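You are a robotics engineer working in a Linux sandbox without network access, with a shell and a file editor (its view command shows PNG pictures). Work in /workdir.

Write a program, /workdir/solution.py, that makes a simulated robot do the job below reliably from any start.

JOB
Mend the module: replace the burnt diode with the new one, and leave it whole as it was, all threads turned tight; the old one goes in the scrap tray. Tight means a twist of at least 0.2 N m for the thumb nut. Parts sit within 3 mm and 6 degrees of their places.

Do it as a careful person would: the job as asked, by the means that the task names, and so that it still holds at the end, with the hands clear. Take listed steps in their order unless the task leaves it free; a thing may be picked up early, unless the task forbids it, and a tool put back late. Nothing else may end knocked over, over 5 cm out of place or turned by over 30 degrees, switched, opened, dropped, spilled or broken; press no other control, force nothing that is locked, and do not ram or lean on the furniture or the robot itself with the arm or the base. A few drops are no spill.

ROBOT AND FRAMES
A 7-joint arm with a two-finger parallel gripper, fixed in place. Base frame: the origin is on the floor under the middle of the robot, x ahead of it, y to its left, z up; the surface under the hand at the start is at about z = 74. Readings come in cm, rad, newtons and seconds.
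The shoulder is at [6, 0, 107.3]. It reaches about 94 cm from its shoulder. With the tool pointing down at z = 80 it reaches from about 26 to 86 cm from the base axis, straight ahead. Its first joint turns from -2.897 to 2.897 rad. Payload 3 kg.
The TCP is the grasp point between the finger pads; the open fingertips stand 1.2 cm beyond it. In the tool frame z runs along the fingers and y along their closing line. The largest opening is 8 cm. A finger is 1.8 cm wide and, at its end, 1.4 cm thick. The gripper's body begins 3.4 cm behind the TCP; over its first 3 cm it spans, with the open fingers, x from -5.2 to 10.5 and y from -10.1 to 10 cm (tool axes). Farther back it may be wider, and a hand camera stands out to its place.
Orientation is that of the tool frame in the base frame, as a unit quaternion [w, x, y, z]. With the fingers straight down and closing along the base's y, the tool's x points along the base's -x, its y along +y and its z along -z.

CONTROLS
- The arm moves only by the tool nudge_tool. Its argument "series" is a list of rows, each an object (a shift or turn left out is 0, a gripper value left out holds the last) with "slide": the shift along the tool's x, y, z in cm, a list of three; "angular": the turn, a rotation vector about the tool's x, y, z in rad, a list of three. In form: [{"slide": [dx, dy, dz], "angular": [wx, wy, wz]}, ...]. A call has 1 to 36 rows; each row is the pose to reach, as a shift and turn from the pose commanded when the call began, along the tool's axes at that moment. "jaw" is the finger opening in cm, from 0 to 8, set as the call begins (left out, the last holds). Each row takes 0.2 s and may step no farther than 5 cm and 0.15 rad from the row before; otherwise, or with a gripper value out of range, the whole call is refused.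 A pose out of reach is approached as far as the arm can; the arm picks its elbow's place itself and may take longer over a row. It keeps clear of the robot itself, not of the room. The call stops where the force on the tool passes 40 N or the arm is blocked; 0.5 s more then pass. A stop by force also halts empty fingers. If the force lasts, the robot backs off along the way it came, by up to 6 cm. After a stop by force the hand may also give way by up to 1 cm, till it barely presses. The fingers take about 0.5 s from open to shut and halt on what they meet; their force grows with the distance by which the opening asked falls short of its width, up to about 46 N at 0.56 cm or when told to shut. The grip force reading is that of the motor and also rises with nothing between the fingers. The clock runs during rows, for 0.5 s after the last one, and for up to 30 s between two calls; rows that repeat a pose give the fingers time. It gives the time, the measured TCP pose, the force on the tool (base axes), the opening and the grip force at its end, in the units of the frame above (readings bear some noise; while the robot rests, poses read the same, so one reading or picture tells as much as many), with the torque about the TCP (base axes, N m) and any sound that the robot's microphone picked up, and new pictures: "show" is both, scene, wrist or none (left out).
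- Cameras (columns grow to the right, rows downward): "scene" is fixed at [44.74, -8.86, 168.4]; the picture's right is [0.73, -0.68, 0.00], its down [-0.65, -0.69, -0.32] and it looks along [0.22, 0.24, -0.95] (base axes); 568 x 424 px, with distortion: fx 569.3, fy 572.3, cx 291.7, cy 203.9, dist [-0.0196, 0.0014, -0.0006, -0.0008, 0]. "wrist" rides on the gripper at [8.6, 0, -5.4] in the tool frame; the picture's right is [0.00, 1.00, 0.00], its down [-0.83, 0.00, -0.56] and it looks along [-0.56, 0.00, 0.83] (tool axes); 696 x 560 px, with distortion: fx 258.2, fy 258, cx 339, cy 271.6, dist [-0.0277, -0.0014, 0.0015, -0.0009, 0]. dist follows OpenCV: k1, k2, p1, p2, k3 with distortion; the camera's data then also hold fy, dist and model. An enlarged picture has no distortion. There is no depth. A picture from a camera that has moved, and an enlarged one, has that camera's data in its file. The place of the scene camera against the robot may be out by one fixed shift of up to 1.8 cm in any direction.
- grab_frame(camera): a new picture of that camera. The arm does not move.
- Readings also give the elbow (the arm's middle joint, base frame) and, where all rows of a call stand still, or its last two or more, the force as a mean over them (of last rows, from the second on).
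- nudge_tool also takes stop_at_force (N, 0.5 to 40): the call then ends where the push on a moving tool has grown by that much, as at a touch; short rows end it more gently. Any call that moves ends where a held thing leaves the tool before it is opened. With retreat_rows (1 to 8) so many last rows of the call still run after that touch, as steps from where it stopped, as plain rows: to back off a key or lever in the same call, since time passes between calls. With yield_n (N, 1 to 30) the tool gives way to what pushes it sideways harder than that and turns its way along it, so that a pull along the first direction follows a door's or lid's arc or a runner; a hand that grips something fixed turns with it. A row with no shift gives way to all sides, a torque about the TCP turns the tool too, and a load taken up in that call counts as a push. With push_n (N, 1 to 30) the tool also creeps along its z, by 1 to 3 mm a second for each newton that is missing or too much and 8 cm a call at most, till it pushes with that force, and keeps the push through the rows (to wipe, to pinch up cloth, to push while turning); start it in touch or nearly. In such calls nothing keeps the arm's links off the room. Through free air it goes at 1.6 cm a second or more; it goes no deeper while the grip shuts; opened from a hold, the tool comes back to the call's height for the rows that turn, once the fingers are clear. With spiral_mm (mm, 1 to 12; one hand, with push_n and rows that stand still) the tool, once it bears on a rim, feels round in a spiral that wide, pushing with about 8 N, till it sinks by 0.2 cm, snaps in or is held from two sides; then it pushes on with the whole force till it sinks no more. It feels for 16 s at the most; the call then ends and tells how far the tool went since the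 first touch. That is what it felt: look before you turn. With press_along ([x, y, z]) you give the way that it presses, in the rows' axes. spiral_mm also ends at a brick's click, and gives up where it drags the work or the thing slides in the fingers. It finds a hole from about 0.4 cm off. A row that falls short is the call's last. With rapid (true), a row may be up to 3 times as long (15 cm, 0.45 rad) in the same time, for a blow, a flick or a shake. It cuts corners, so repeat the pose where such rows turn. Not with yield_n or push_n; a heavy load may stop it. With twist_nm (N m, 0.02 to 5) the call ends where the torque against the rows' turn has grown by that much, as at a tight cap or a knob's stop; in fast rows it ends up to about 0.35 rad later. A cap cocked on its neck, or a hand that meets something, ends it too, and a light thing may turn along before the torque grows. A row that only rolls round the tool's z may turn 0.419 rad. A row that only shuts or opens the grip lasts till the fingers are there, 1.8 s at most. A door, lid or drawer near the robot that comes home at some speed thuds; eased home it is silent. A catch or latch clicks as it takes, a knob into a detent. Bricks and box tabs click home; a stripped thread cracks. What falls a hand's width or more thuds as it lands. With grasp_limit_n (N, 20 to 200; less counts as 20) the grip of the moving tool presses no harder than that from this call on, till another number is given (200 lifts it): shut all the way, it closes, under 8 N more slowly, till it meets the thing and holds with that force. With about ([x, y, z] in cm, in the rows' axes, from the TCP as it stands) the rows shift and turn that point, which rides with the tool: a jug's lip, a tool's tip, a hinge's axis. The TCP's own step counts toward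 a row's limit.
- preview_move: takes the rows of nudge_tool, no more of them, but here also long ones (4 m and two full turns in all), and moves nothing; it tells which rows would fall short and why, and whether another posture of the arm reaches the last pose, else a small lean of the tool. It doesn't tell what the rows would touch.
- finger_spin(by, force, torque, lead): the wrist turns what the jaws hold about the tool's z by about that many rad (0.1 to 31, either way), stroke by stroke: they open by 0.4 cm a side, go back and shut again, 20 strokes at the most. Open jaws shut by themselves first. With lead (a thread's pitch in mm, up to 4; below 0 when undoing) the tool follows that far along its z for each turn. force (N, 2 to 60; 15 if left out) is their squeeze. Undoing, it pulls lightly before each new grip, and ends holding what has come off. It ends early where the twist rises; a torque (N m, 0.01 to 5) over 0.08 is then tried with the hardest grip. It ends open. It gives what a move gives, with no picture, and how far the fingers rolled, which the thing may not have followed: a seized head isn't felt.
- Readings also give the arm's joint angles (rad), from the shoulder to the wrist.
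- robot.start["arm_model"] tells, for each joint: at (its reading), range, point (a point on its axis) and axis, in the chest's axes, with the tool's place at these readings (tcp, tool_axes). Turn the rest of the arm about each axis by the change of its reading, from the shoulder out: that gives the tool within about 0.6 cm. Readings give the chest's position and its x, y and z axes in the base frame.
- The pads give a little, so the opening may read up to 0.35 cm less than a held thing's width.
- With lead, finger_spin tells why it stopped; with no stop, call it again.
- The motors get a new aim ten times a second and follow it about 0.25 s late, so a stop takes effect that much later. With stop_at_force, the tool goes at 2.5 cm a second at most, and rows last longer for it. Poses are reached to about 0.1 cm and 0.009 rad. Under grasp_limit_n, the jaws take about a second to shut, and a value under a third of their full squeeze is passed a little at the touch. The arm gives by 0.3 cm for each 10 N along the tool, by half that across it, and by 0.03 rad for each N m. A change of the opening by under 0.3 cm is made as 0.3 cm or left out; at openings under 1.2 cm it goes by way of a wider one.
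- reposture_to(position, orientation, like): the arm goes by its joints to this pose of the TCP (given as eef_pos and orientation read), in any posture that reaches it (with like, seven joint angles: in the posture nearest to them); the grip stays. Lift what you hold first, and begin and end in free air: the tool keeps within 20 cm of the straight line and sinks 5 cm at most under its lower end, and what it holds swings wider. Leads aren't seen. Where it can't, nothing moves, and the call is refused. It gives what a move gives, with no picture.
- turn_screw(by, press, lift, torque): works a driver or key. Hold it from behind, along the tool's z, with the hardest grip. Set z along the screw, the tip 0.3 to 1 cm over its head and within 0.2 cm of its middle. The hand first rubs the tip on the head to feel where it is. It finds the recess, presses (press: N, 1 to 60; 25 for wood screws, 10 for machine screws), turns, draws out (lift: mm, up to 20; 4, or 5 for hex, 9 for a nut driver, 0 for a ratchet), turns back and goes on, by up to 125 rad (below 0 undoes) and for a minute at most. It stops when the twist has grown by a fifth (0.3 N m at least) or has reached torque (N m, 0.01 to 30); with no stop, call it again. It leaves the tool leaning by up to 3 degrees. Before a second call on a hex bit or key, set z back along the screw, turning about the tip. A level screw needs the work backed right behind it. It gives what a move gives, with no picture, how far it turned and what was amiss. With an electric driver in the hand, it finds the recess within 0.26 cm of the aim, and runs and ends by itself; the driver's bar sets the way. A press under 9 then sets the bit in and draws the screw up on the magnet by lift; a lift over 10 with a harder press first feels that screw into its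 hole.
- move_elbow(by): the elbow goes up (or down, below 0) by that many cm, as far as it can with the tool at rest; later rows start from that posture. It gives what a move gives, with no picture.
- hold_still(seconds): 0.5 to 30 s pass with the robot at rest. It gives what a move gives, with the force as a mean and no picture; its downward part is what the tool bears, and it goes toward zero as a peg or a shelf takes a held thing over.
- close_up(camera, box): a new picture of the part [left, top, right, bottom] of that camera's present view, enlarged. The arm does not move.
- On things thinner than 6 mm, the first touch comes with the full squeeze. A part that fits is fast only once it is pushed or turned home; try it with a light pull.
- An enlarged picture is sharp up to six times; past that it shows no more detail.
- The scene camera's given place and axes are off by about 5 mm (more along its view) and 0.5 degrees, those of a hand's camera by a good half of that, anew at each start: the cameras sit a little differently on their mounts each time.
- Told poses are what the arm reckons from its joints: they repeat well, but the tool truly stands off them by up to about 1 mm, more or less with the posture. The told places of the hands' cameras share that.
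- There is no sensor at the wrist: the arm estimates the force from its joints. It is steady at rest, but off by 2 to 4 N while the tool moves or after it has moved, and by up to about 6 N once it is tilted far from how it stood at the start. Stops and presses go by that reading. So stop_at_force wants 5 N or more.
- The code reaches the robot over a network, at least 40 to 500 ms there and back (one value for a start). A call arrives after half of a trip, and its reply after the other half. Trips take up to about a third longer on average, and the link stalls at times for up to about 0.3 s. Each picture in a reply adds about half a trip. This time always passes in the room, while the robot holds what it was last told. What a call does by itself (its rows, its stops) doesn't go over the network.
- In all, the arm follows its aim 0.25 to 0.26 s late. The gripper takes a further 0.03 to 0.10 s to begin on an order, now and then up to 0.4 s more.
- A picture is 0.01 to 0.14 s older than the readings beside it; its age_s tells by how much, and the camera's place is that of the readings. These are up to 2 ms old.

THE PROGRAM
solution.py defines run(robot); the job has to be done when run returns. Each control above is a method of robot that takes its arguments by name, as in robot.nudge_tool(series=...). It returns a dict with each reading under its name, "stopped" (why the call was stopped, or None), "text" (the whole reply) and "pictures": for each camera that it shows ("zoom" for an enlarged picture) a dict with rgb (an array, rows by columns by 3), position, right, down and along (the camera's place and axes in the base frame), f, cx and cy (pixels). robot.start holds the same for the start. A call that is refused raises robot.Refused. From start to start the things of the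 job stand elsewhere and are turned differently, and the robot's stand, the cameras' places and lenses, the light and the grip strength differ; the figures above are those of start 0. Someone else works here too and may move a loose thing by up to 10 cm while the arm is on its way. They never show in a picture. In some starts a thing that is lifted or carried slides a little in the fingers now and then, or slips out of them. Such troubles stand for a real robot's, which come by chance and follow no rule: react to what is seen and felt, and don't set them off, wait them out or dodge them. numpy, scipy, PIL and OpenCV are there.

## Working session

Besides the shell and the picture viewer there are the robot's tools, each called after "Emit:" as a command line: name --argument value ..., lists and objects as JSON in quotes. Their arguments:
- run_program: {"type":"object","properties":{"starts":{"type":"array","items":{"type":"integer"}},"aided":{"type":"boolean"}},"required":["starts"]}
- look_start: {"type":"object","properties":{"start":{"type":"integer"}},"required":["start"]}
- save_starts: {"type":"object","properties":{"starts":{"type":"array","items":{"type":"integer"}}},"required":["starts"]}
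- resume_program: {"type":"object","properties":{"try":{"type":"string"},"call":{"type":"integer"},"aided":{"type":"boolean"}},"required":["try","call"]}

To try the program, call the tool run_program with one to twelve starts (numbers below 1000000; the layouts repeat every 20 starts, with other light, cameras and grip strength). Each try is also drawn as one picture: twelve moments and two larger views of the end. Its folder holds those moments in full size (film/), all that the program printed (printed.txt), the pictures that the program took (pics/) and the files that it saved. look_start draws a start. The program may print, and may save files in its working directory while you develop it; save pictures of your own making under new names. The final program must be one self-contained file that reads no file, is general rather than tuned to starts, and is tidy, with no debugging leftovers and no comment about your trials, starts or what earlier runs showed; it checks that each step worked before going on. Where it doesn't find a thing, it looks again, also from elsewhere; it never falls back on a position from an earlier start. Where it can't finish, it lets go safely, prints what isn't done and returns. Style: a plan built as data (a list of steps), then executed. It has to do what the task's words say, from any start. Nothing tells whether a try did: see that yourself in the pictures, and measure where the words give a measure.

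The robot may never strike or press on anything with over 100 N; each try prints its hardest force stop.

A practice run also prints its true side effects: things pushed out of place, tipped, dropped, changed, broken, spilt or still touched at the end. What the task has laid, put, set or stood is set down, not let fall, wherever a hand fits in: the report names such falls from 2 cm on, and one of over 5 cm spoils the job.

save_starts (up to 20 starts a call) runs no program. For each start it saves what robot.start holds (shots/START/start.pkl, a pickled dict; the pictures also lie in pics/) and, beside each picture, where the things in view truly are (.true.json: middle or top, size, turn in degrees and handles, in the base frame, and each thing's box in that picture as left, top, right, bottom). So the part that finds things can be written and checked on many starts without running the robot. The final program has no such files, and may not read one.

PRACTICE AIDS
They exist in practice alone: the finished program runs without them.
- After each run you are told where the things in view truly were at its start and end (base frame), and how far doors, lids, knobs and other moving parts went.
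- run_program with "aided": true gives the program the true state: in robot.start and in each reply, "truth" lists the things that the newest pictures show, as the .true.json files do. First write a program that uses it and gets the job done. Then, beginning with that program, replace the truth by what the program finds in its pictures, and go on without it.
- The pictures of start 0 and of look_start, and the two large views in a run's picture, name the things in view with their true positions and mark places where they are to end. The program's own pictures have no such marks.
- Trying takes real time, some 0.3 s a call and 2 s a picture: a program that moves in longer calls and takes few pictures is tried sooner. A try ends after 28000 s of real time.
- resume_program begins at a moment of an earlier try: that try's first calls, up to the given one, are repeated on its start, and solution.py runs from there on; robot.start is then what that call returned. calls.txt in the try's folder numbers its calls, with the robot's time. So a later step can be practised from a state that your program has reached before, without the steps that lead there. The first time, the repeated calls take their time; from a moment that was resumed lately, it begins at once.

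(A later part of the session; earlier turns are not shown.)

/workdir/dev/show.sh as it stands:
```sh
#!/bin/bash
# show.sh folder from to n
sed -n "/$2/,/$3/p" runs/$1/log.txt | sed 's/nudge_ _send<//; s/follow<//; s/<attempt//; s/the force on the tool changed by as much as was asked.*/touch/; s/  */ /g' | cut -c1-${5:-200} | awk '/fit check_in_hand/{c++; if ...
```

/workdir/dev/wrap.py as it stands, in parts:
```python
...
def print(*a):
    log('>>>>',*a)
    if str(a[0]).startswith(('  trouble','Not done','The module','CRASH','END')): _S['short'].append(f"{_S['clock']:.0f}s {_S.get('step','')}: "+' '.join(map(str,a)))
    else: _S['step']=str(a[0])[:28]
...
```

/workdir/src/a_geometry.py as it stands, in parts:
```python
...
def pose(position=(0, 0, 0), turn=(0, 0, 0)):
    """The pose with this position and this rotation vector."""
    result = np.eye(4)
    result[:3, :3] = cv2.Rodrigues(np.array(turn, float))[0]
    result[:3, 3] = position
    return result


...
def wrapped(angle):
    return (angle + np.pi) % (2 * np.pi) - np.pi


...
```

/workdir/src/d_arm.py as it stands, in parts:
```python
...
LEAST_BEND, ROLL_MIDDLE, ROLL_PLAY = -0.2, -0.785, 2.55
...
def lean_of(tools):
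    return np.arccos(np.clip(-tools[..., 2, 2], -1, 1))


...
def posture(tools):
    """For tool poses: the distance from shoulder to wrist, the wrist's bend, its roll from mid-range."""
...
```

```bash
cd /workdir && cat dev/fake.py dev/p3.py
```

```text
"""crude offline stand-in: python fake.py seed [fault=step:kind ...]"""
import sys, os
sys.path.insert(0,'/workdir/dev')
from dl import *
G={}; exec(compile(source()+open('/workdir/dev/wrap.py').read(),'sol','exec'),G)
def boxf(b,col):
    out=[]
    for ax in range(3):
        for sd in (0,1):
            a,c=(ax+1)%3,(ax+2)%3; q=np.zeros((4,3)); q[:,ax]=b[sd,ax]; q[:,a]=b[[0,1,1,0],a]; q[:,c]=b[[0,0,1,1],c]
            out.append((q if sd else q[::-1],col))
    return out
def disc(r,z,col,x=0,y=0,n=20,up=True):
    a=np.arange(n)*2*np.pi/n; q=np.c_[x+r*np.cos(a),y+r*np.sin(a),np.full(n,z)]; return [(q if up else q[::-1],col)]
def cyl(r,z0,z1,col,x=0,y=0,n=12):
    t=disc(r,z1,col,x,y,n)[0][0]; b=t*[1,1,0]+[0,0,z0]
    return [(t,col),(b[::-1],col)]+[(np.array([b[i],b[(i+1)%n],t[(i+1)%n],t[i]]),col) for i in range(n)]
DK,GO,PA,TA,ME=(42,42,42),(170,125,35),(180,180,175),(130,100,72),(130,133,136)
def dio(col): return boxf(block(1.4,1.2,.9,2.7,-.2),col)+boxf(block(.4,1.2,.9,2.7,.7),(135,135,135))+cyl(.15,0,.9,(190,150,90),-.45,n=8)+cyl(.15,0,.9,(190,150,90),.45,n=8)
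MESH={'module':boxf(BACK_SHEET,PA)+flat(boxf(w,(140,142,145)) for w in walls(FRAME,BACK_SHEET))+boxf(block(13.58,5.58,.6,1.0),(25,25,25))+flat(boxf(w,DK) for w in walls(BOX_BASE,block(13,5,0,1)))+boxf(SOCKET_STRIP,(65,68,70))+flat(cyl(.3,3.8,6.15,ME,x)+cyl(.2,6.15,6.3,(170,170,170),x)+cyl(.6,1,3.8,DK,x) for x in STUDS),
 'lid':boxf(LID.bounds,DK)+[(np.array([(-2,-1.64,3.205),(2,-1.64,3.205),(0,1.78,3.205)]),(190,150,20))]+flat(disc(.38,3.205,(90,70,50),x) for x in STUDS),
 'heat sink':flat(boxf(b,ME) for b in SINK.shape.boxes)+flat(disc(.38,.305,(80,60,40),x) for x in STUDS),
 'nut':cyl(1.32,0,1.5,GO,n=24)+disc(.32,1.505,(70,40,10))+disc(.32,-.005,(70,40,10),up=False),
 'diode':dio(DK),'burnt diode':dio((85,48,32)),
 'scrap tray':flat(boxf(b,(190,150,20)) for b in TRAY.solids),'holder':boxf(HOLDER.bounds,(60,100,170)),
 'leaflet':[(np.array([(-21,0,0),(21,0,0),(21,14,26),(-21,14,26.)]),PA)],
 'table':boxf(block(130,62,-2,0,x=18,y=14),TA)}
KIND={'module':MODULE,'lid':LID,'heat sink':SINK,'nut':NUT,'diode':DIODE,'burnt diode':BURNT_DIODE,'scrap tray':TRAY,'holder':HOLDER,'leaflet':LEAFLET}
def render(cam,f,cx,cy,size,items):
    W,H=size; im=np.zeros((H,W,3),np.float32)+(50,60,85); zb=np.full((H,W),1e9,np.float32); B=inverse(cam)
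    for T,mesh in items:
        L=B@T
        for q,col in mesh:
            p=q@L[:3,:3].T+L[:3,3]; n=np.cross(p[1]-p[0],p[2]-p[1]); n/=length(n); d=n@p[0]
            if d>=0 or p[:,2].max()<1: continue
            if p[:,2].min()<1:
                o=[]
                for a,b in zip(p,np.roll(p,-1,0)):
                    if a[2]>=1: o.append(a)
                    if (a[2]>=1)!=(b[2]>=1): o.append(a+(b-a)*(1-a[2])/(b[2]-a[2]))
                p=np.array(o)
            px=p[:,:2]/p[:,2:]*f+(cx,cy); x0,y0=np.clip(px.min(0)-1,0,size).astype(int); x1,y1=np.clip(px.max(0)+2,0,size).astype(int)
            if x1<=x0 or y1<=y0: continue
            X,Y=np.meshgrid(np.arange(x0,x1,dtype=np.float32),np.arange(y0,y1,dtype=np.float32),sparse=True); m=np.ones((y1-y0,x1-x0),bool)
            for a,b in zip(px,np.roll(px,-1,0)): m&=(b[0]-a[0])*(Y-a[1])-(b[1]-a[1])*(X-a[0])<=0
            z=d/(n[0]*(X-cx)/f+n[1]*(Y-cy)/f+n[2]+1e-12); m&=z<zb[y0:y1,x0:x1]; zb[y0:y1,x0:x1][m]=z[m]
            wn=cam[:3,:3]@n; im[y0:y1,x0:x1][m]=np.array(col)*(0.68+0.32*wn[2]+0.1*wn[0]+0.05*wn[1])
    return np.clip(cv2.GaussianBlur(im,(0,0),.7)+np.random.normal(0,1.2,(H,W,1)),0,255).astype(np.uint8)
class Fake:
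    class Refused(Exception): pass
    def __init__(s,seed,faults=()):
        r=s.rng=np.random.default_rng(seed); s.faults=list(faults); s.clock=0; s.notes=[]; s.pics=[]
        d=pickle.load(open(f'/workdir/shots/{seed%20}/start.pkl','rb')); s.scene=d['pictures']['scene']
        tr={t['name']:t for t in json.load(open(f'/workdir/shots/{seed%20}/pics/000_scene.true.json'))['things'] if 'centre' in t}
        m=tr['upturned module']; M=tp(*m['centre'][:2],m['yaw']); di=tr['diode']; s.T={}
        def add(n,k,T): s.T[n]=Thing(n,KIND[k],None,T,True); s.T[n].mesh=MESH[k]
        add('module','module',M); s.table=M
        s.way=spin(np.pi*r.integers(2)); s.slot=r.integers(3)
        s.seats={'lid':shift(z=LID_SEAT),'heat sink':shift(z=SINK_SEAT)}
        for n,T in s.seats.items(): add(n,n,M@T)
        for i,x in enumerate(STUDS): add(f'nut{i}','nut',M@shift(x,0,NUT_SEAT))
        for i,x in enumerate(SOCKETS): add('burnt' if i==s.slot else f'd{i}','burnt diode' if i==s.slot else 'diode',M@shift(x,0,DIODE_SEAT)@s.way)
        add('new','diode',tp(*di['centre'][:2],di['yaw'] if seed<20 else r.uniform(0,360)))
        add('scrap tray','scrap tray',M@shift(27,r.uniform(-3,8)))
        for _ in range(50):
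            add('holder','holder',M@shift(-23,r.uniform(-1,10)))
            if length(s.T['holder'].middle-s.T['new'].middle)>7: break
        for _ in range(200):
            add('leaflet','leaflet',M@shift(r.uniform(-12,15),r.uniform(21,30))@spin(r.uniform(-.2,.2)))
            p=placed(inverse(s.T['leaflet'].frame),s.T['new'].middle)
            if p[1]<-7 or p[0]<-28: break
        s.tool=s.cmd=pose(d['eef_pos'])@DOWNWARD; s.w=8; s.held=None; s.thread={'nut0':0.,'nut1':0.}
        s.on=np.eye(4); s.on[:3,:3]=Rotation.from_matrix(np.array([[0,1,0],[-.829,0,-.559],[-.559,0,.829]]).T).as_matrix(); s.on[:3,3]=(8.6,0,-5.4)
        s.mount=pose(r.normal(0,.15,3),r.normal(0,.003,3)); s.smount=pose(r.normal(0,.7,3),r.normal(0,.005,3))
        s.start=s.reply(); s.start['pictures']={c:s.shot(c) for c in('scene','wrist')}
    def shot(s,c,box=None):
        items=[(t.frame,t.mesh) for t in s.T.values()]+[(s.table,MESH['table']),(s.tool,flat(boxf(b,(35,35,35) if i<2 else (140,150,155)) for i,b in enumerate(finger_boxes(s.w)))+boxf(grown(PALM,-.15),(150,150,155)))]
        if c=='scene': told=View(s.scene).told; f,cx,cy,size,mt=s.scene['f'],s.scene['cx'],s.scene['cy'],(568,424),s.smount
        else: told=s.tool@s.on; f,cx,cy,size,mt=258,339,271.6,(696,560),s.mount
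        if box: k=696/(box[2]-box[0]); f,cx,cy=f*k,(cx-box[0])*k,(cy-box[1])*k
        p=dict(rgb=render(told@mt,f,cx,cy,size,items),position=told[:3,3],right=told[:3,0],down=told[:3,1],along=told[:3,2],f=f,cx=cx,cy=cy); s.pics.append(p['rgb']); return p
    def truth(s):
        nm=lambda n,t:{'module':'upturned module','lid':'diode box lid','burnt':'burnt diode','holder':'diode holder'}.get(n,'thumb nut' if t.kind is NUT else 'diode' if t.kind is DIODE else n)
        return [dict(name=nm(n,t),centre=placed(t.frame,(0,0,3.15) if n=='module' else t.kind.bounds.mean(0)),yaw=np.degrees(yaw_of(t.frame)),tilt=round(np.degrees(np.arccos(np.clip(t.frame[2,2],-1,1))))) for n,t in s.T.items()]
    def reply(s,stopped=None,text=''):
        q=Rotation.from_matrix(s.tool[:3,:3]).as_quat(); s.clock+=.8
        return {'eef_pos':s.tool[:3,3].round(2).tolist(),'orientation':[q[3],*q[:3]],'grip_width':round(s.w,2),'finger_force':0,'wrist_force':[],'joint angles':[0]*6+[round(posture(s.tool)[2]+ROLL_MIDDLE,2)],'stopped':stopped,'text':'chest axes\n'+text+(stopped or ''),'clock':s.clock,'pictures':{}}
    def grab_frame(s,camera): return {'pictures':{camera:s.shot(camera)},'truth':s.truth()}
    def close_up(s,camera,box):
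        assert 0<=box[0]<box[2]<=696 and 0<=box[1]<box[3]<=560,box
        return {'pictures':{'zoom':s.shot(camera,box)},'truth':s.truth()}
    def note(s,*a):
        m=f"{s.clock:.0f}s "+' '.join(map(str,a))
        if not s.notes or s.notes[-1].split(' ',1)[1]!=m.split(' ',1)[1]: s.notes.append(m); G['log']('!!!!',*a)
    def others(s,t): return [o for o in s.T.values() if o is not t]
    def gap_below(s,t,pushed=False):
        L=inverse(s.T['module'].frame)@t.frame; z=L[2,3]
        if L[2,2]>.99:
            if t.name in s.seats and max(min(length(placed(L,(x,0,0))[:2]-(u,0)) for u in STUDS) for x in STUDS)<.18: return z-s.seats[t.name][2,3]
            if t.kind is NUT and min(length(L[:2,3]-(u,0)) for u in STUDS)<.14: return z-NUT_FREE
            if t.name in('new','burnt') and length(L[:2,3]-(SOCKETS[s.slot],0))<.3 and abs(L[1,0])<.1: return z-(DIODE_SEAT if pushed or z<1.9 else 2.0)
        pts=surface(grown(t.kind.bounds,-.001),.5)
        return Relief(s.others(t),-0.1).room(t.frame[None],pts)[0]
    def drop(s,t,wild=False,opening=8):
        if wild:
            rest=t.kind.rests[s.rng.integers(len(t.kind.rests))]
            for _ in range(100):
                t.local=shift(*t.middle[:2]+s.rng.normal(0,1,2),90)@spin(yaw_of(t.frame)+s.rng.normal(0,.15 if len(t.kind.rests)==1 else 2))@t.kind.resting(rest)
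                lv=Relief(s.others(t),1.0).at(placed(t.frame,surface(t.kind.bounds,.7)))
                if np.ptp(lv)<.01: break
        elif t.kind.on_pins and t.frame[2,2]>.85 and not (t.frame[2,3]>74.9 and t.frame[2,3]<76.3):
            L=inverse(s.T['module'].frame)@t.frame; d=11-abs(L[1,3]); toward=L[1,2]*np.sign(L[1,3])
            if opening<2.0: t.local=stood_up(t.frame)
            elif toward>0.02 and .62+1.4*toward<d<1.12 and abs(L[0,0])>.98:
                th=np.interp(d,[.6,.92,1.15],[0,.218,.35]); t.local=stood_up(t.frame)@pose(turn=(-th*np.sign(L[1,3])*np.sign(L[0,0]),0,0)); t.local[2,3]=74.6; s.note('propped',round(np.degrees(th))); return
            else:
                sg=s.rng.choice([-1,1]) if d>3 or d<0 else np.sign(L[1,3])*np.sign(L[0,0]); t.local=stood_up(t.frame)@shift(0,-sg*2,1)@t.kind.resting((sg*np.pi/2,0,0)); s.note('toppled',t.name,round(d,2),round(toward,2)); t.local=shift(z=-s.gap_below(t))@t.local; return
        elif t.frame[2,2]>.85: t.local=shift(*t.frame[:3,3]+UP*.01)@spin(yaw_of(t.frame))
        g=s.gap_below(t); t.local=shift(z=-g)@t.local
        if g>.8: s.note('fell',t.name,round(g,1),G['_six'](t.frame))
    def jaw(s,w):
        if s.held and w>s.w:
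            t=s.held; s.held=None
            if t.name not in s.thread: s.drop(t,opening=w)
        if not s.held and w<s.w:
            for t in s.T.values():
                L=inverse(s.tool)@t.frame; c=placed(L,(0,0,t.kind.middle))
                if t.kind.grips and abs(c[0])<1.1 and abs(c[1])<s.w/2 and -.6<c[2]<1.5:
                    a,wd=max(t.kind.grips,key=lambda g:abs((L@spin(g[0]))[1,0]))
                    if w>=wd: continue
                    if t.name not in s.thread and t.name not in('burnt',):
                        ax=(L@spin(a))[:3,0]; ax=ax*np.sign(ax[1]); L=shift(c[0],0,c[2])@pose(turn=np.cross(ax,(0,1,0)))@shift(*-c)@L; t.local=s.tool@L
                    s.held,s.L,s.w=t,L,wd-.07; s.lifted=0; return
        if not s.held: s.w=w
    def step(s,T,guard):
        st,bend,roll=posture(T)
        if st>71.9 or abs(roll)>2.9 or bend<-.6: s.note('short',st,bend,roll); return 'short'
        old=s.tool; t=s.held; turn=wrapped(stance_of(T)[3]-stance_of(old)[3]) 
        if t and t.name not in s.thread and t.kind is NUT and turn<-.01 and abs(s.gap_below(t))<.12 and abs(t.frame[2,3]-80)<.15: s.thread[t.name]=40.; s.snap(t)
        if t and t.name in s.thread:
            s.thread[t.name]=max(0,s.thread[t.name]+turn); s.snap(t); s.tool=T
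            if length((placed(T,(0,0,.8))-t.middle)[:2])>.4: s.note('dragging nut')
            return
        s.tool=T
        if t:
            t.local=T@s.L; L=inverse(s.T['module'].frame)@t.frame
            if t.kind.on_pins and L[2,2]>.98 and L[2,3]<1.2 and 9<abs(L[1,3])<11.5:
                over=abs(L[1,3])+.6+1.4*L[1,2]*np.sign(L[1,3])-11
                if over>0: s.T['module'].local=s.T['module'].frame@shift(y=over*np.sign(L[1,3]))
                g=L[2,3]-.6
            else: g=s.gap_below(t)
            if g<-.05 and T[2,3]<old[2,3]-1e-4 and (guard or g<-.25):
                s.tool=shift(z=-g)@T; t.local=s.tool@s.L
                if not guard: s.note('rammed with',t.name,round(g,2))
                return 'stopped: force'
            s.lifted+=length(T[:3,3]-old[:3,3])
            for f in s.faults:
                if f[1]==t.name and f[0] in('slip','slide') and s.lifted>float(f[2]):
                    s.faults.remove(f); s.note('FAULT',f)
                    if f[0]=='slip': s.held=None; s.w=0; s.drop(t,True); return 'stopped: the held thing left the tool'
                    s.L=shift(.3,0,.8+.3)@pose(turn=(0,float(f[3]),0))@shift(z=-.8)@s.L; t.local=T@s.L; break
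        for f in s.faults:
            if f[0]=='move' and s.clock>float(f[2]) and length(s.T[f[1]].middle-T[:3,3])<float(f[3]):
                s.faults.remove(f); o=s.T[f[1]]; s.note('FAULT',f); keep=o.frame
                for _ in range(200):
                    D=shift(*s.rng.uniform(-7,7,2)); o.local=D@keep; pts=placed(o.frame,surface(o.kind.bounds,1))
                    if f[1]=='module' or (Relief(s.others(o),1.5).at(pts).max()==TABLE and length((o.middle-SHOULDER)[:2])<86): break
                if f[1]=='module':
                    for x in s.others(o):
                        if (np.abs(placed(inverse(keep),x.middle)[:2])<(17,12)).all() and x is not s.held: x.local=D@x.local
                break
        near=[o for o in s.T.values() if o is not t and not (o.kind.grips and length(o.middle-T[:3,3])<1.2+o.kind.middle*0+4 and abs(placed(inverse(T),o.middle)[1])<.6 and abs(placed(inverse(T),o.middle)[0])<1.5+4*np.sin(lean_of(T)))]
        s.k=getattr(s,'k',0)+1
        if T[2,3]<100 and (guard or s.k%2):
            r=Relief(near,-0.1).room(T[None],hand_points(s.w))[0]
            if r<-.05:
                if not guard: s.note('hand collides',T[:3,3].round(0))
                else: s.tool=old; return 'stopped: force'
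    def snap(s,t):
        M=s.T['module'].frame; u=min(STUDS,key=lambda u:length(placed(M,(u,0,6))-t.frame[:3,3])); t.local=M@shift(u,0,NUT_SEAT+min(s.thread[t.name],41)*.1/6.283)
    def nudge_tool(s,series,jaw=None,stop_at_force=None,push_n=None,**kw):
        if not 1<=len(series)<=36: raise s.Refused('rows')
        P=[pose(r.get('slide',(0,0,0)),r.get('angular',(0,0,0))) for r in series]
        for a,b in zip([np.eye(4)]+P,P):
            d,an=gap(a,b); pure=length(turn_of(inverse(a)@b)[:2])<1e-6
            if d>5 or an>(.419 if pure and d<.05 else .15): raise s.Refused(f'step {d} {an}')
        if jaw is not None: assert 0<=jaw<=8; s.jaw(jaw)
        if push_n:
            if s.held: g=s.gap_below(s.held,push_n>15); s.tool=shift(z=-g)@s.tool; s.held.local=s.tool@s.L
            s.cmd=s.tool; return s.reply('stopped: sank')
        base=s.cmd
        for p in P:
            s.clock+=.2; why=s.step(base@p,stop_at_force)
            if why: s.cmd=s.tool; return s.reply(None if why=='short' else why)
        s.cmd=base@P[-1]; return s.reply()
    def finger_spin(s,by,**kw):
        s.jaw(0); t=s.held; s.clock+=20; text=''
        if t and t.name in s.thread:
            a=np.clip(s.thread[t.name]-by,0,42); s.tool=shift(z=(a-s.thread[t.name])*.1/6.283)@s.tool; s.thread[t.name]=a; s.snap(t); s.cmd=s.tool
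            if a>=42: del s.thread[t.name]; s.L=inverse(s.tool)@t.frame; return s.reply(text='stopped: it has come off its thread and is still held')
            if a<=0: text='stopped: the twist at the wrist rose to the torque asked for'
        s.jaw(3.9); return s.reply(text=text)
    def verdict(s):
        M=s.T['module'].frame; bad=[]
        for n,T in {**s.seats,'new':shift(SOCKETS[s.slot],0,DIODE_SEAT)@s.way}.items():
            d,a=gap(M@T,s.T[n].frame)
            if d>.3 or a>.1: bad.append((n,round(d,2),round(a,2)))
        if s.thread!={'nut0':0,'nut1':0}: bad.append(s.thread)
        if (np.abs(placed(inverse(s.T['scrap tray'].frame),s.T['burnt'].middle))>(5,4,3)).any(): bad.append('burnt')
        return bad or 'OK'
if __name__=='__main__':
    seed=int(sys.argv[1]); f=Fake(seed,[a.split(':') for a in sys.argv[2:]]); out=f'/workdir/dev/fk/{seed}'; os.makedirs(out,exist_ok=True)
    G['run'](f,out); print('seed',seed,f.verdict(),f.notes[:14]); pickle.dump([cv2.imencode('.jpg',p[...,::-1])[1] for p in f.pics],open(out+'/pics.pkl','wb'))
import sys; sys.path.insert(0,'/workdir/dev')
from dl import *
class A: frame=np.eye(4)
class V:
    def colour_at(s,n,p): return -np.ones(p.shape[:-1])
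    def project(s,p): return p[...,:2]
for seed in range(20):
    tr={t['name']:t for t in json.load(open(f'/workdir/shots/{seed}/pics/000_scene.true.json'))['things'] if 'centre' in t}
    m,di=tr['upturned module'],tr['diode']; b=Bench(A()); b.module.put(tp(*m['centre'][:2],m['yaw'])); b.overviews=[V()]
    d=b['new diode']; d.put(tp(*di['centre'][:2],di['yaw'])); out=[]
    for way in (0,np.pi):
        t=time.time(); g=b.plan_grip(d,Places(b.module,(shift(z=1.1)@spin(way))[None],most_lean=.25))
        out.append(f"w{g.width} lam {np.degrees(lean_of(g.hold)):3.0f} gam {np.degrees(np.arcsin(g.tool[2,1])):3.0f} st {posture(g.tool)[0]:.1f} roll {posture(g.tool)[2]:4.1f} z {placed(g.hold,(0,0,.8))[2]:.2f} {time.time()-t:.1f}s")
    print(seed,f"r {length((d.middle-SHOULDER)[:2]):.1f} rel {np.degrees(wrapped(2*(yaw_of(d.frame)-bearing(d.middle))))/2:4.0f} mod r {length((b.module.middle-SHOULDER)[:2]):.0f} |",' | '.join(out))
```

```bash
cd /workdir && for s in 27 39 48; do echo "=== $s"; grep -n ">>>>" runs/016_start$s/log.txt | cut -c1-140 | tail -14; done; dev/show.sh 016_start27 "plug in the new" "END" 70 190
```

```text
=== 27
59:[  34.0 #28] >>>> take off the first thumb nut
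96:[ 128.8 #58] >>>> take off the second thumb nut
133:[ 222.6 #88] >>>> take off the lid
153:[ 247.6 #101] >>>> look at the heat sink
159:[ 254.6 #105] >>>> take off the heat sink
179:[ 279.6 #118] >>>> look at the diodes
184:[ 285.8 #122] >>>> put the burnt diode in the scrap tray
236:[ 324.4 #145] >>>> plug in the new diode
354:[ 446.2 #218] >>>>   trouble: no grip on the new diode suits its place
423:[ 481.8 #240] >>>>   trouble: the fingers can't get at the new diode
429:[ 488.1 #244] >>>>   trouble: the fingers can't get at the new diode
435:[ 493.3 #248] >>>>   trouble: the fingers can't get at the new diode
438:[ 496.8 #250] >>>> Not done: plug in the new diode; put the heat sink back; put the lid back; screw the second thumb nut on tight; screw
441:[ 499.4 #251] >>>> END cpu 19s
=== 39
66:[  49.8 #28] >>>> take off the first thumb nut
104:[ 157.2 #59] >>>> take off the second thumb nut
141:[ 259.7 #89] >>>> take off the lid
161:[ 289.8 #102] >>>> look at the heat sink
167:[ 298.4 #106] >>>> take off the heat sink
187:[ 329.0 #119] >>>> look at the diodes
192:[ 336.5 #123] >>>> put the burnt diode in the scrap tray
217:[ 370.4 #138] >>>> plug in the new diode
334:[ 504.1 #210] >>>>   trouble: no grip on the new diode suits its place
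463:[ 651.2 #290] >>>>   trouble: no grip on the new diode suits its place
592:[ 797.2 #370] >>>>   trouble: no grip on the new diode suits its place
725:[ 951.9 #454] >>>>   trouble: no grip on the new diode suits its place
737:[ 967.1 #461] >>>> Not done: plug in the new diode; put the heat sink back; put the lid back; screw the second thumb nut on tight; screw
740:[ 970.8 #462] >>>> END cpu 21s
=== 48
82:[  40.4 #28] >>>> take off the first thumb nut
120:[ 142.0 #59] >>>> take off the second thumb nut
157:[ 239.4 #89] >>>> take off the lid
177:[ 265.6 #102] >>>> look at the heat sink
183:[ 272.6 #106] >>>> take off the heat sink
203:[ 300.0 #119] >>>> look at the diodes
208:[ 307.7 #123] >>>> put the burnt diode in the scrap tray
259:[ 350.4 #148] >>>> plug in the new diode
377:[ 467.3 #221] >>>>   trouble: no grip on the new diode suits its place
639:[ 757.9 #371] >>>>   trouble: no grip on the new diode suits its place
818:[ 998.9 #493] >>>>   trouble: no grip on the new diode suits its place
997:[1239.3 #615] >>>>   trouble: no grip on the new diode suits its place
1000:[1242.9 #617] >>>> Not done: plug in the new diode; put the heat sink back; put the lid back; screw the second thumb nut on tight; scre
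1003:[1246.2 #618] >>>> END cpu 85s
[ 324.4 #145] >>>> plug in the new diode
[ 328.4 #146] travel 12 {'jaw': 8.0} [61.04 19.38 86.02] F [0.1, -0.6, -1.3] w 8.01 0.0 q7 -1.007
[ 328.4 #147] fit inspect<bring<seat pic [42] share 0.82 change [-0.09 0. 0. 0. 0. 0.03] 0.1s
[ 328.4 #147] put module inspect<bring<seat [ 60.93 19.39 74. -0. -0. -91.17] err [-0.07 -0.01 0.05] yaw 0.8 tilt 0
[ 334.9 #148] travel 28 {'jaw': 5.1} [77.6 51.6 80.66] F [-1.7, -0.4, -1.5] w 5.1 0.0 q7 -2.143
[ 334.9 #149] fit fit_simplest<_fit_loose<check pic [43] share 1.00 change [ 0.07 0.1 0. 0. 0. -0.63] 0.0s
[ 334.9 #149] fit fit_simplest<_fit_loose<check pic [43] share 1.00 change [ 0.08 0.14 0. 0.93 0. -0.6 ] 0.0s
[ 334.9 #149] put new diode check<pick<bring [ 78.09 51.52 74. -0. -0. -158.52] err [-0.11 -0.08 0.05] yaw 0.5 tilt 0
[ 337.9 #150] travel 10 {'jaw': np.float64(2.94)} [77.54 51.5 80.63] F [-1.4, -1.2, -2.2] w 2.91 0.2 q7 -2.128
[ 338.9 #151] move 2 {} [77.54 51.5 80.63] F [-1.4, -1.3, -2.2] w 2.91 0.0 q7 -2.128
[ 342.1 #152] feel 13 {'stop_at_force': 6.0} [77.49 51.48 76.59] F [-0.5, -0.7, -1.8] w 2.91 0.0 q7 -2.169
[ 343.2 #153] set_jaw<seize 2 {'jaw': 0} [77.49 51.47 76.59] F [-0.4, -0.7, -1.8] w 1.12 49.0 q7 -2.169
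[ 343.2 #153] put new diode seize<pick<bring hand [ 78.12 51.44 74.01 1.63 -7.86 -158.42] err [-0.13 -0.03 -0.05] yaw -0.6 tilt 6
[ 345.6 #154] move 9 {} [77.51 51.54 80.1 ] F [-1.2, -1.3, -2.7] w 1.12 48.7 q7 -2.131
[ 352.7 #155] travel 32 {} [61.18 30.53 80.15] F [1.5, -1.6, -2.0] w 1.12 49.0 q7 -0.586
[ 352.7 #156] fit fit_simplest<check_in_hand<hover pic [44] share 0.91 change [ 0.08 0.02 0.08 -0. -0.34 0.09] 0.0s
[ 352.7 #156] fit fit_simplest<check_in_hand<hover pic [44] share 0.99 change [-0. 0.04 0.15 -0. 1.76 -0.39] 0.0s
[ 352.7 #156] fit fit_simplest<check_in_hand<hover pic [44] share 1.00 change [-0.13 0.07 0.2 -0. -1.46 -0.4 ] 0.0s
[ 352.7 #156] put new diode check_in_hand<hover<pivot hand [61.11 29.79 77.45 -1.08 1.63 88.93] err [-0.08 0.03 -0.2 ] yaw -0.1 tilt 0
[ 353.9 #157] move 2 {} [61.21 30.57 80.23] F [1.4, -2.0, -2.1] w 1.12 48.8 q7 -0.578
[ 357.3 #158] feel 15 {'stop_at_force': 6.0} [61.17 30.53 77.16] F [0.2, -2.0, -1.9] w 1.12 49.6 q7 -0.562 stopped in row 14: touch
[ 357.3 #158] put new diode pivot<bring<seat [61.15 29.89 74.6 0. 0. 88.83] err [-0.05 -0.01 -0.05] yaw -0.2 tilt 2
[ 358.5 #159] set_jaw<pivot 2 {'jaw': 1.65} [61.17 30.53 77.16] F [0.7, -2.1, -2.4] w 1.62 0.1 q7 -0.562
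[ 360.9 #160] move 9 {} [61.17 29.89 77.41] F [0.4, 0.5, -1.6] w 1.62 0.0 q7 -0.794
[ 362.1 #161] set_jaw<seize 2 {'jaw': 0} [61.16 29.89 77.41] F [0.4, 0.6, -1.6] w 1.09 48.8 q7 -0.794
[ 362.1 #161] put new diode seize<pivot<bring hand [61.17 29.9 74.6 -0.13 -0.25 88.87] err [ 0.07 -0.01 -0.05] yaw -0.1 tilt 2
[ 364.1 #162] move 7 {} [61.17 29.86 79.36] F [0.1, 0.2, -2.4] w 1.09 48.9 q7 -0.805
[ 367.5 #163] travel 14 {} [68.4 20.73 80.4 ] F [-0.4, 0.0, -1.7] w 1.09 48.8 q7 -0.55
[ 367.5 #164] fit fit_simplest<check_in_hand<hover pic [45] share 0.97 change [-0.09 0. 0.02 -0. 1.3 0.06] 0.0s
[ 367.5 #164] fit fit_simplest<check_in_hand<hover pic [45] share 1.00 change [-0.13 0. 0.06 0. 1.43 0.4 ] 0.0s
[ 367.5 #164] fit fit_simplest<check_in_hand<hover pic [45] share 0.98 change [-0.13 -0.01 0.06 0. 1.46 1.01] 0.0s
[ 367.5 #164] put new diode check_in_hand<hover<pivot hand [68.42 20.77 77.57 -0.67 1.18 58.92] err [ 0.03 -0.01 0.02] yaw -0.1 tilt 2
[ 368.7 #165] move 2 {} [68.43 20.66 80.39] F [-0.2, -0.4, -0.6] w 1.09 49.1 q7 -0.559
[ 372.0 #166] feel 15 {'stop_at_force': 6.0} [68.39 20.66 77.44] F [-1.1, 0.1, 0.3] w 1.09 48.8 q7 -0.55 stopped in row 13: touch
[ 372.0 #166] put new diode pivot<bring<seat [68.46 20.74 74.6 0. 0. 58.83] err [ 0.06 0.04 -0.05] yaw -0.2 tilt 2
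[ 373.2 #167] set_jaw<pivot 2 {'jaw': 1.65} [68.39 20.66 77.44] F [-0.9, 0.2, -0.6] w 1.6 0.0 q7 -0.55
[ 374.1 #168] move 2 {} [68.44 20.74 77.34] F [-0.7, 0.3, -0.5] w 1.6 0.0 q7 -0.536
[ 375.3 #169] set_jaw<seize 2 {'jaw': 0} [68.43 20.74 77.41] F [-0.9, 0.0, -0.2] w 1.12 48.9 q7 -0.536
[ 375.3 #169] put new diode seize<pivot<bring hand [68.44 20.76 74.6 0. -0.12 58.67] err [ 0.04 -0.04 -0.05] yaw -0.3 tilt 2
[ 377.5 #170] move 7 {} [68.45 20.8 79.34] F [-0.3, 0.4, -2.1] w 1.12 49.0 q7 -0.541
[ 381.6 #171] travel 17 {} [54.73 12.03 80.33] F [-0.1, 0.2, -0.6] w 1.09 48.6 q7 -0.604
[ 381.6 #172] fit fit_simplest<check_in_hand<hover pic [46] share 0.94 change [-0.04 0.02 -0.02 -0. 1.11 0.21] 0.0s
[ 381.6 #172] fit fit_simplest<check_in_hand<hover pic [46] share 1.00 change [-0.04 0.02 -0.02 -0. 1.2 0.46] 0.0s
[ 381.6 #172] fit fit_simplest<check_in_hand<hover pic [46] share 0.99 change [-0.06 0.03 -0. -0. 1.27 0.09] 0.0s
[ 381.6 #172] put new diode check_in_hand<hover<pivot hand [54.73 12.06 77.54 -0.57 0.89 58.45] err [ 0.04 -0.02 -0.01] yaw -0.5 tilt 2
[ 382.8 #173] move 2 {} [54.77 11.96 80.37] F [-1.1, 0.7, -1.1] w 1.09 48.8 q7 -0.635
[ 386.0 #174] feel 15 {'stop_at_force': 6.0} [54.82 11.98 77.41] F [-0.3, 0.7, -0.6] w 1.09 48.4 q7 -0.606 stopped in row 13: touch
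[ 386.0 #174] put new diode pivot<bring<seat [54.78 12.02 74.6 0. 0. 58.83] err [-0.02 0.02 -0.05] yaw -0.2 tilt 2
[ 387.2 #175] set_jaw<pivot 2 {'jaw': 1.65} [54.82 11.98 77.41] F [-0.6, 0.5, -1.3] w 1.6 0.1 q7 -0.606
[ 388.1 #176] move 2 {} [54.82 12.07 77.41] F [-1.1, 0.9, -1.6] w 1.6 0.0 q7 -0.578
[ 389.3 #177] set_jaw<seize 2 {'jaw': 0} [54.82 12.06 77.41] F [-0.9, 1.1, -1.5] w 1.09 49.2 q7 -0.578
[ 389.3 #177] put new diode seize<pivot<bring hand [54.79 12.01 74.6 -0.12 0. 58.82] err [-0.01 -0.09 -0.05] yaw -0.2 tilt 0
[ 391.3 #178] move 7 {} [54.85 12.06 79.39] F [-1.1, 0.8, -2.2] w 1.09 48.8 q7 -0.597
[ 392.8 #179] travel 4 {} [54.8 12.07 80.41] F [-0.6, 0.8, -2.8] w 1.09 49.2 q7 -0.607
[ 392.8 #180] fit fit_simplest<check_in_hand<hover pic [47] share 0.92 change [-0.07 -0.01 -0.03 -0. 1.02 -0.05] 0.0s
[ 392.8 #180] fit fit_simplest<check_in_hand<hover pic [47] share 0.90 change [-0.08 -0.02 -0.03 -0. 1.07 0.17] 0.0s
[ 392.8 #180] fit fit_simplest<check_in_hand<hover pic [47] share 0.90 change [-0.08 -0.02 -0.03 -0. 1.08 0.28] 0.0s
[ 392.8 #180] put new diode check_in_hand<hover<pivot hand [54.8 12.05 77.63 -0.65 0.93 58.87] err [ 0.01 -0.03 -0.02] yaw -0.1 tilt 0
[ 394.1 #181] move 2 {} [54.78 12.06 80.4 ] F [-0.2, 0.5, -1.9] w 1.09 49.0 q7 -0.63
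[ 397.1 #182] feel 15 {'stop_at_force': 6.0} [54.8 12.1 77.4] F [-0.3, 0.0, 0.4] w 1.09 48.7 q7 -0.6 stopped in row 12: touch
[ 397.1 #182] put new diode pivot<bring<seat [54.78 12.02 74.6 0. 0. 58.83] err [-0.02 -0.08 -0.05] yaw -0.2 tilt 1
[ 398.3 #183] set_jaw<pivot 2 {'jaw': 1.65} [54.8 12.1 77.4] F [-0.1, 0.0, 0.4] w 1.71 0.1 q7 -0.6
[ 399.3 #184] move 2 {} [54.79 12.08 77.38] F [-0.1, -0.1, -0.3] w 1.71 0.1 q7 -0.579
[ 400.5 #185] set_jaw<seize 2 {'jaw': 0} [54.8 12.08 77.39] F [0.0, -0.2, -0.1] w 1.09 48.9 q7 -0.579
[ 400.5 #185] put new diode seize<pivot<bring hand [54.77 12.02 74.6 -0.12 0. 58.82] err [-0.03 -0.18 -0.05] yaw -0.2 tilt 1
[ 402.4 #186] move 7 {} [54.82 12.06 79.4 ] F [-0.1, -0.1, -2.4] w 1.09 48.9 q7 -0.599
[ 403.9 #187] travel 4 {} [54.82 12.13 80.37] F [-0.3, 0.6, -1.7] w 1.09 48.9 q7 -0.609
[ 403.9 #188] fit fit_simplest<check_in_hand<hover pic [48] share 0.90 change [-0.13 -0.03 -0.02 0. 1. -0.12] 0.0s
[ 403.9 #188] fit fit_simplest<check_in_hand<hover pic [48] share 0.90 change [-0.16 -0.04 0. -0. 1.07 0.17] 0.0s
[ 403.9 #188] fit fit_simplest<check_in_hand<hover pic [48] share 0.89 change [-0.16 -0.04 0. -0. 1.05 0.43] 0.0s
```

```bash
cd /workdir && cat > dev/q7.py <<'E'
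import sys; sys.path.insert(0,'/workdir/dev')
from dl import *
for run in sorted(glob.glob('/workdir/runs/016*')):
    C=pickle.load(open(run+'/calls.pkl','rb')); d=[]
    for n,kw,r in C:
        if 'eef_pos' in r and n=='nudge_tool':
            w,x,y,z=r['orientation']; T=pose(r['eef_pos'],Rotation.from_quat((x,y,z,w)).as_rotvec())
            d.append((posture(T)[2],wrapped(r['joint angles'][6]-ROLL_MIDDLE-posture(T)[2]),r['joint angles'][6]-ROLL_MIDDLE,lean_of(T)))
    d=np.array(d); hi=d[:,0]>2; lo=d[:,0]<-2
    print(run[-7:],'all',np.percentile(d[:,1],[0,10,50,90,100]),'hi',np.percentile(d[hi,1],[0,50,100]),'lo',np.percentile(d[lo,1],[0,50,100]),d[:,2].min(),d[:,2].max())
print(C[0][2]['arm_model']['joints'][6] if 'joints' in C[0][2]['arm_model'] else C[0][2]['arm_model'])
E
python dev/q7.py; dev/show.sh 016_start27 "no grip on the new" "END" 90 190
```

```text
start24 all [-0.222 -0.006  0.282  0.461  0.529] hi [-0.222 -0.005  0.032] lo [0.171 0.465 0.529] -2.59 2.37
start25 all [0.018 0.153 0.413 0.57  0.703] hi [0.07  0.154 0.313] lo [0.493 0.527 0.586] -2.5469999999999997 2.618
start26 all [-0.082 -0.035  0.276  0.425  0.488] hi [-0.082 -0.032 -0.004] lo [0.293 0.425 0.488] -2.629 2.532
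start27 all [-0.13  -0.086  0.198  0.453  0.531] hi [-0.106 -0.094  0.008] lo [0.166 0.473 0.531] -2.6109999999999998 2.31
start29 all [-0.056 -0.017  0.331  0.521  0.572] hi [-0.034 -0.016  0.035] lo [0.221 0.521 0.572] -2.556 2.323
start30 all [-0.249 -0.155  0.181  0.373  0.453] hi [-0.249 -0.156 -0.117] lo [0.139 0.372 0.453] -2.674 2.195
start32 all [-0.25  -0.143  0.19   0.631  0.891] hi [-0.25  -0.143 -0.081] lo [0.109 0.427 0.891] -2.7039999999999997 2.221
start35 all [-0.034 -0.008  0.312  0.493  0.554] hi [-0.034 -0.009  0.031] lo [0.32  0.474 0.554] -2.6079999999999997 2.331
start36 all [-0.033 -0.018  0.254  0.45   0.499] hi [-0.033 -0.017  0.037] lo [0.355 0.45  0.499] -2.638 2.488
start38 all [-0.188 -0.008  0.283  0.568  0.629] hi [-0.188 -0.003  0.071] lo [0.016 0.593 0.629] -2.617 2.387
start39 all [-0.064  0.175  0.33   0.354  0.432] hi [-0.064 -0.041 -0.016] lo [0.285 0.353 0.432] -2.585 2.288
start48 all [-0.136  0.185  0.27   0.428  0.645] hi [-0.069  0.035  0.186] lo [0.131 0.586 0.645] -2.5469999999999997 2.607
{'at': [1.06675, -0.32568, 0.4934, 2.35759, 0.17401, 1.07704, 1.45595], 'range': [[-2.86234, 2.86234], [-1.72788, 1.72788], [-2.86234, 2.86234], [0.10472, 3.03687], [-2.86234, 2.86234], [-0.57596, 3.12414], [-3.64774, 2.07694]], 'point': [[6.0, 0.0, 0.0], [6.0, 0.0, 0.0], [1.12, -8.85, 29.94], [1.02, -0.94, 32.26], [3.93, 36.67, 21.31], [3.93, 36.67, 21.31], [4.94, 45.44, 10.63]], 'axis': [[0.0, 0.0, 1.0], [-0.8756, 0.483, 0.0], [-0.1545, -0.2801, 0.9474], [-0.9879, 0.0324, -0.1515], [0.1011, 0.8759, -0.4719], [-0.9933, 0.1152, 0.0011], [-0.0008, 0.0025, -1.0]], 'slides': [False, False, False, False, False, False, False], 'tcp': [4.93, 45.46, 0.63], 'tool_axes': [[-1.0, 0.0006, 0.0008], [0.0006, 1.0, 0.0025], [-0.0008, 0.0025, -1.0]]}
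[ 446.2 #218] >>>> trouble: no grip on the new diode suits its place
[ 448.2 #219] move 7 {} [54.76 11.97 81.4 ] F [-0.6, 0.9, -2.9] w 1.09 48.9 q7 -0.628
[ 450.3 #220] travel 7 {} [54.86 16.5 80.33] F [0.1, 0.1, -2.1] w 1.09 48.9 q7 -0.072
[ 450.3 #221] fit fit_simplest<check_in_hand<hover pic [52] share 0.97 change [-0.09 -0.01 -0.01 -0. 1.17 -0.04] 0.0s
[ 450.3 #221] fit fit_simplest<check_in_hand<hover pic [52] share 0.88 change [-0.11 -0.03 0. 0. 1.27 0.11] 0.0s
[ 450.3 #221] fit fit_simplest<check_in_hand<hover pic [52] share 0.88 change [-0.1 -0.04 -0. -0. 1.3 0.43] 0.0s
[ 450.3 #221] put new diode check_in_hand<hover<set_down hand [54.91 16.51 77.56 -0.41 1.26 29.11] err [0.04 0.03 0.01] yaw 0.1 tilt 2
[ 451.5 #222] move 2 {} [54.7 16.52 80.34] F [0.4, -0.1, -2.7] w 1.09 48.9 q7 -0.066
[ 454.6 #223] feel 15 {'stop_at_force': 6.0} [54.83 16.49 77.38] F [-1.0, 0.5, 0.8] w 1.09 48.9 q7 -0.049 stopped in row 13: touch
[ 454.6 #223] put new diode leave<set_down<put_aside [54.87 16.52 74.6 0. 0. 28.83] err [-0.03 -0.08 -0.05] yaw -0.2 tilt 2
[ 455.8 #224] set_jaw<let_go 2 {'jaw': 3.1} [54.83 16.49 77.38] F [-0.7, 0.7, -0.4] w 3.11 0.0 q7 -0.049
[ 457.9 #225] move 8 {} [54.71 16.49 81.35] F [0.4, 1.1, -2.1] w 3.11 0.1 q7 -0.073
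[ 460.9 #226] travel 12 {'jaw': 8.0} [60.96 19.37 85.96] F [-1.5, -0.2, -1.4] w 8.01 0.1 q7 -1.031
[ 460.9 #227] fit inspect<bring<seat pic [53] share 0.85 change [ 0.03 -0.03 0. 0. 0. -0.03] 0.1s
[ 460.9 #227] put module inspect<bring<seat [ 60.97 19.36 74. -0. -0. -91.2 ] err [-0.03 -0.04 0.05] yaw 0.8 tilt 0
[ 465.5 #228] travel 18 {'jaw': 5.1} [54.88 16.54 81.38] F [0.0, -0.7, -0.4] w 5.1 0.1 q7 -2.855
[ 465.5 #229] fit fit_simplest<_fit_loose<check pic [54] share 0.29 change [0.31 0.54 0. 0. 0. 2.47] 0.0s
[ 465.5 #229] fit fit_simplest<_fit_loose<check pic [54] share 0.27 change [ 0.27 0.69 -0. 4.09 -0. 2.01] 0.0s
[ 471.0 #230] travel 22 {'jaw': 8.0} [54.87 16.54 89.4 ] F [-0.3, 0.9, -2.4] w 8.01 0.1 q7 -0.358
[ 473.4 #231] travel 9 {'jaw': 8.0} [54.85 16.53 92.03] F [-0.4, 0.9, -1.6] w 8.01 0.0 q7 0.541
[ 473.4 #233] colours _recognise<find<locate [56] 0.99 [ 52.67 18.14 74.6 -0. -0. -162.95]
[ 473.4 #233] fit fit_simplest<_fit_loose<_recognise pic [56] share 0.35 change [-0.24 -0.17 0. 0. 0. 10.43] 0.0s
[ 473.4 #233] fit fit_simplest<_fit_loose<_recognise pic [56] share 0.15 change [-0.18 -0.33 0. 21.35 -0. 11.63] 0.0s
[ 473.4 #233] colours _recognise<find<locate [56] 0.99 [53.02 19.93 75.2 87.65 24.04 24.04]
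[ 473.4 #233] fit fit_simplest<_fit_loose<_recognise pic [56] share 0.78 change [-0.08 0.02 0. 0. 0. -1.95] 0.0s
[ 473.4 #233] colours _recognise<find<locate [56] 1.00 [ 54.88 16.8 75.2 -87.74 -23.6 23.6 ]
[ 473.4 #233] fit fit_simplest<_fit_loose<_recognise pic [56] share 0.83 change [-0.11 0.05 0. -0. 0. -1.3 ] 0.0s
[ 473.4 #233] colours _recognise<find<locate [56] 0.98 [ 52.61 19.77 75.5 47.4 80.65 -47.4 ]
[ 473.4 #233] fit fit_simplest<_fit_loose<_recognise pic [56] share 0.50 change [-0.01 0.07 0. 0. 0. 0.91] 0.0s
[ 473.4 #233] colours _recognise<find<locate [56] 0.93 [ 56.65 19.6 75.5 10.76 -89.53 10.76]
[ 473.4 #233] fit fit_simplest<_fit_loose<_recognise pic [56] share 0.16 change [ 0.16 0.23 0. 0. 0. 15.07] 0.0s
[ 473.4 #233] colours _recognise<find<locate [56] 0.99 [ 52.93 18.16 77.3 26.44 -178.05 -0. ]
[ 473.4 #233] fit fit_simplest<_fit_loose<_recognise pic [56] share 0.33 change [ 0.23 0.27 0. 0. -0. 11.45] 0.0s
[ 473.4 #234] colours _recognise<find<locate [57] 0.72 [ 48.5 15.18 76.9 93.65 -49.53 93.65]
[ 473.4 #234] fit fit_simplest<_fit_loose<_recognise pic [57] share 0.16 change [-0.27 0.46 0. -0. -0. 0.89] 0.0s
[ 473.4 #235] colours _recognise<find<locate [58] 0.42 [ 39.44 11.19 74. 0. 0. -85.23]
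[ 473.4 #235] fit fit_simplest<_fit_loose<_recognise pic [58] share 0.38 change [-0.52 0.03 0. 0. 0. -4.32] 0.0s
[ 473.4 #235] fit fit_simplest<_fit_loose<_recognise pic [58] share 0.54 change [ 0.13 -0.22 0. -14.78 0. -4.11] 0.0s
[ 473.4 #235] colours _recognise<find<locate [58] 0.38 [ 38.76 9.57 74.6 5.02 124.93 124.93]
[ 473.4 #235] fit fit_simplest<_fit_loose<_recognise pic [58] share 0.25 change [ 0.34 0.54 0. -0. 0. 5.15] 0.0s
[ 473.4 #235] colours _recognise<find<locate [58] 0.38 [ 39.04 13.15 74.6 -4.05 -125.4 125.4 ]
[ 473.4 #235] fit fit_simplest<_fit_loose<_recognise pic [58] share 0.24 change [ 0.35 0.61 0. -0. -0. 4.2 ] 0.0s
[ 473.4 #235] colours _recognise<find<locate [58] 0.47 [ 39.61 13.15 74.9 75.79 64.84 -75.79]
[ 473.4 #235] fit fit_simplest<_fit_loose<_recognise pic [58] share 0.33 change [-0.05 0.12 0. 0. 0. 9.42] 0.0s
[ 473.4 #235] colours _recognise<find<locate [58] 0.45 [ 39.25 10.88 76.7 116.43 -137.27 -0. ]
[ 473.4 #235] fit fit_simplest<_fit_loose<_recognise pic [58] share 0.30 change [0.1 0.4 0. 0. 0. 9.14] 0.0s
[ 473.4 #236] colours _recognise<find<locate [59] 0.37 [38.54 4.61 74. 0. 0. 13.14]
[ 473.4 #236] fit fit_simplest<_fit_loose<_recognise pic [59] share 0.19 change [0.15 0.02 0. 0. 0. 5.61] 0.0s
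[ 473.4 #236] fit fit_simplest<_fit_loose<_recognise pic [59] share 0.18 change [0.14 0.02 0. 0.2 0. 5.6 ] 0.0s
[ 473.4 #236] colours _recognise<find<locate [59] 0.81 [ 40.15 6.38 74.9 48.42 -80.24 48.42]
[ 473.4 #236] fit fit_simplest<_fit_loose<_recognise pic [59] share 0.20 change [ 0.06 0.15 0. -0. -0. -2.05] 0.0s
[ 473.4 #236] colours _recognise<find<locate [59] 0.30 [ 38.44 4.47 76.7 179.15 17.47 0. ]
[ 473.4 #236] fit fit_simplest<_fit_loose<_recognise pic [59] share 0.18 change [ 0. -0.26 0. 0. 0. 9.23] 0.0s
[ 478.3 #237] travel 9 {'jaw': 8.0} [53.75 18.56 84.23] F [0.2, 0.2, 0.3] w 8.01 0.1 q7 0.709
[ 481.8 #239] travel 14 {'jaw': 8.0} [53.83 18.6 84.17] F [-0.4, 0.6, -1.4] w 8.01 0.0 q7 -0.665
[ 481.8 #240] colours _recognise<_identify<find [60, 61] 0.69 [ 52.92 17.51 74.6 -0. -0. -150.4 ]
[ 481.8 #240] fit fit_simplest<_fit_loose<_recognise pic [60, 61] share 0.22 change [-0.45 0.47 0. 0. 0. -8.21] 0.1s
[ 481.8 #240] fit fit_simplest<_fit_loose<_recognise pic [60, 61] share 0.19 change [-0.46 0.22 0. -6.14 0. 7.84] 0.1s
[ 481.8 #240] colours _recognise<_identify<find [60, 61] 0.98 [53. 20. 75.2 87.51 24.75 24.75]
[ 481.8 #240] fit fit_simplest<_fit_loose<_recognise pic [60, 61] share 0.71 change [-0.07 -0.07 0. 0. 0. -2.58] 0.1s
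[ 481.8 #240] colours _recognise<_identify<find [60, 61] 0.99 [ 54.91 17.02 75.2 -86.94 -27.41 27.41]
[ 481.8 #240] fit fit_simplest<_fit_loose<_recognise pic [60, 61] share 0.77 change [ 0.02 -0.09 0. 0. 0. -5.16] 0.1s
[ 481.8 #240] colours _recognise<_identify<find [60, 61] 0.80 [ 52.48 19.86 75.5 47.2 80.74 -47.2 ]
[ 481.8 #240] fit fit_simplest<_fit_loose<_recognise pic [60, 61] share 0.31 change [ 0.12 0. 0. 0. -0. -0.11] 0.1s
[ 481.8 #240] colours _recognise<_identify<find [60, 61] 0.79 [ 55.5 17.28 75.5 -50.27 -79.45 -50.27]
[ 481.8 #240] fit fit_simplest<_fit_loose<_recognise pic [60, 61] share 0.18 change [ 0.01 -0.03 0. -0. 0. 3.85] 0.1s
[ 481.8 #240] colours _recognise<_identify<find [60, 61] 0.90 [ 52.98 17.95 77.3 54.58 -171.53 -0. ]
[ 481.8 #240] fit fit_simplest<_fit_loose<_recognise pic [60, 61] share 0.26 change [ 0.53 -0.28 0. 0. 0. -5.05] 0.1s
[ 481.8 #240] put new diode _identify<find<locate [ 54.78 16.84 75.2 -87.78 -23.39 23.39] err [ 0. -0.09 -0. ] yaw 0.8 tilt 90
[ 481.8 #240] >>>> trouble: the fingers can't get at the new diode
[ 484.2 #241] set_jaw<let_go 2 {'jaw': 8} [53.83 18.59 84.18] F [-0.5, 0.6, -1.5] w 8.01 0.0 q7 -0.665
[ 486.4 #242] move 8 {} [53.76 18.59 88.19] F [-0.1, 0.4, -1.3] w 8.01 0.1 q7 -0.737
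[ 488.1 #243] travel 6 {'jaw': 8.0} [60.95 19.32 85.99] F [-0.9, 0.3, -1.8] w 8.01 0.1 q7 -0.946
[ 488.1 #244] fit inspect<bring<seat pic [62] share 0.84 change [-0.01 0.01 0. 0. 0. 0. ] 0.1s
[ 488.1 #244] put module inspect<bring<seat [ 60.95 19.37 74. -0. -0. -91.2 ] err [-0.05 -0.03 0.05] yaw 0.8 tilt 0
[ 488.1 #244] >>>> trouble: the fingers can't get at the new diode
[ 489.3 #245] set_jaw<let_go 2 {'jaw': 8} [60.94 19.31 85.99] F [-0.9, 0.3, -1.8] w 8.01 0.1 q7 -0.946
[ 491.5 #246] move 8 {} [60.95 19.36 90.01] F [-0.2, -0.4, -2.3] w 8.01 0.1 q7 -0.991
[ 493.3 #247] travel 6 {'jaw': 8.0} [60.95 19.4 85.99] F [-0.9, 0.7, -0.4] w 8.01 0.0 q7 -0.948
[ 493.3 #248] fit inspect<bring<seat pic [63] share 0.84 change [-0.01 0. 0. 0. 0. 0.03] 0.1s
[ 493.3 #248] put module inspect<bring<seat [ 60.94 19.37 74. -0. -0. -91.17] err [-0.06 -0.03 0.05] yaw 0.8 tilt 0
[ 493.3 #248] >>>> trouble: the fingers can't get at the new diode
[ 494.6 #249] set_jaw<let_go 2 {'jaw': 8} [60.96 19.4 86. ] F [-1.0, 0.7, -0.4] w 8.01 0.0 q7 -0.948
[ 496.8 #250] move 8 {} [60.93 19.36 89.99] F [0.4, 0.8, -2.7] w 8.01 0.1 q7 -0.991
[ 496.8 #250] >>>> Not done: plug in the new diode; put the heat sink back; put the lid back; screw the second thumb nut on tight; screw the first thumb nut on tight
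[ 499.4 #251] travel 10 {'jaw': 8.0} [48.7 15.48 99.04] F [0.7, 0.7, -2.2] w 8.01 0.0 q7 -1.121
[ 499.4 #251] mounting [-0.25 -0.18 -0.23 -0.25 0.29 -0.4 ] {'scene': array([196.9 , 190. , 184.78], dtype=float32), 'wrist': array([172. , 167.5, 159. ])}
[ 499.4 #251] >>>> END cpu 19s
```

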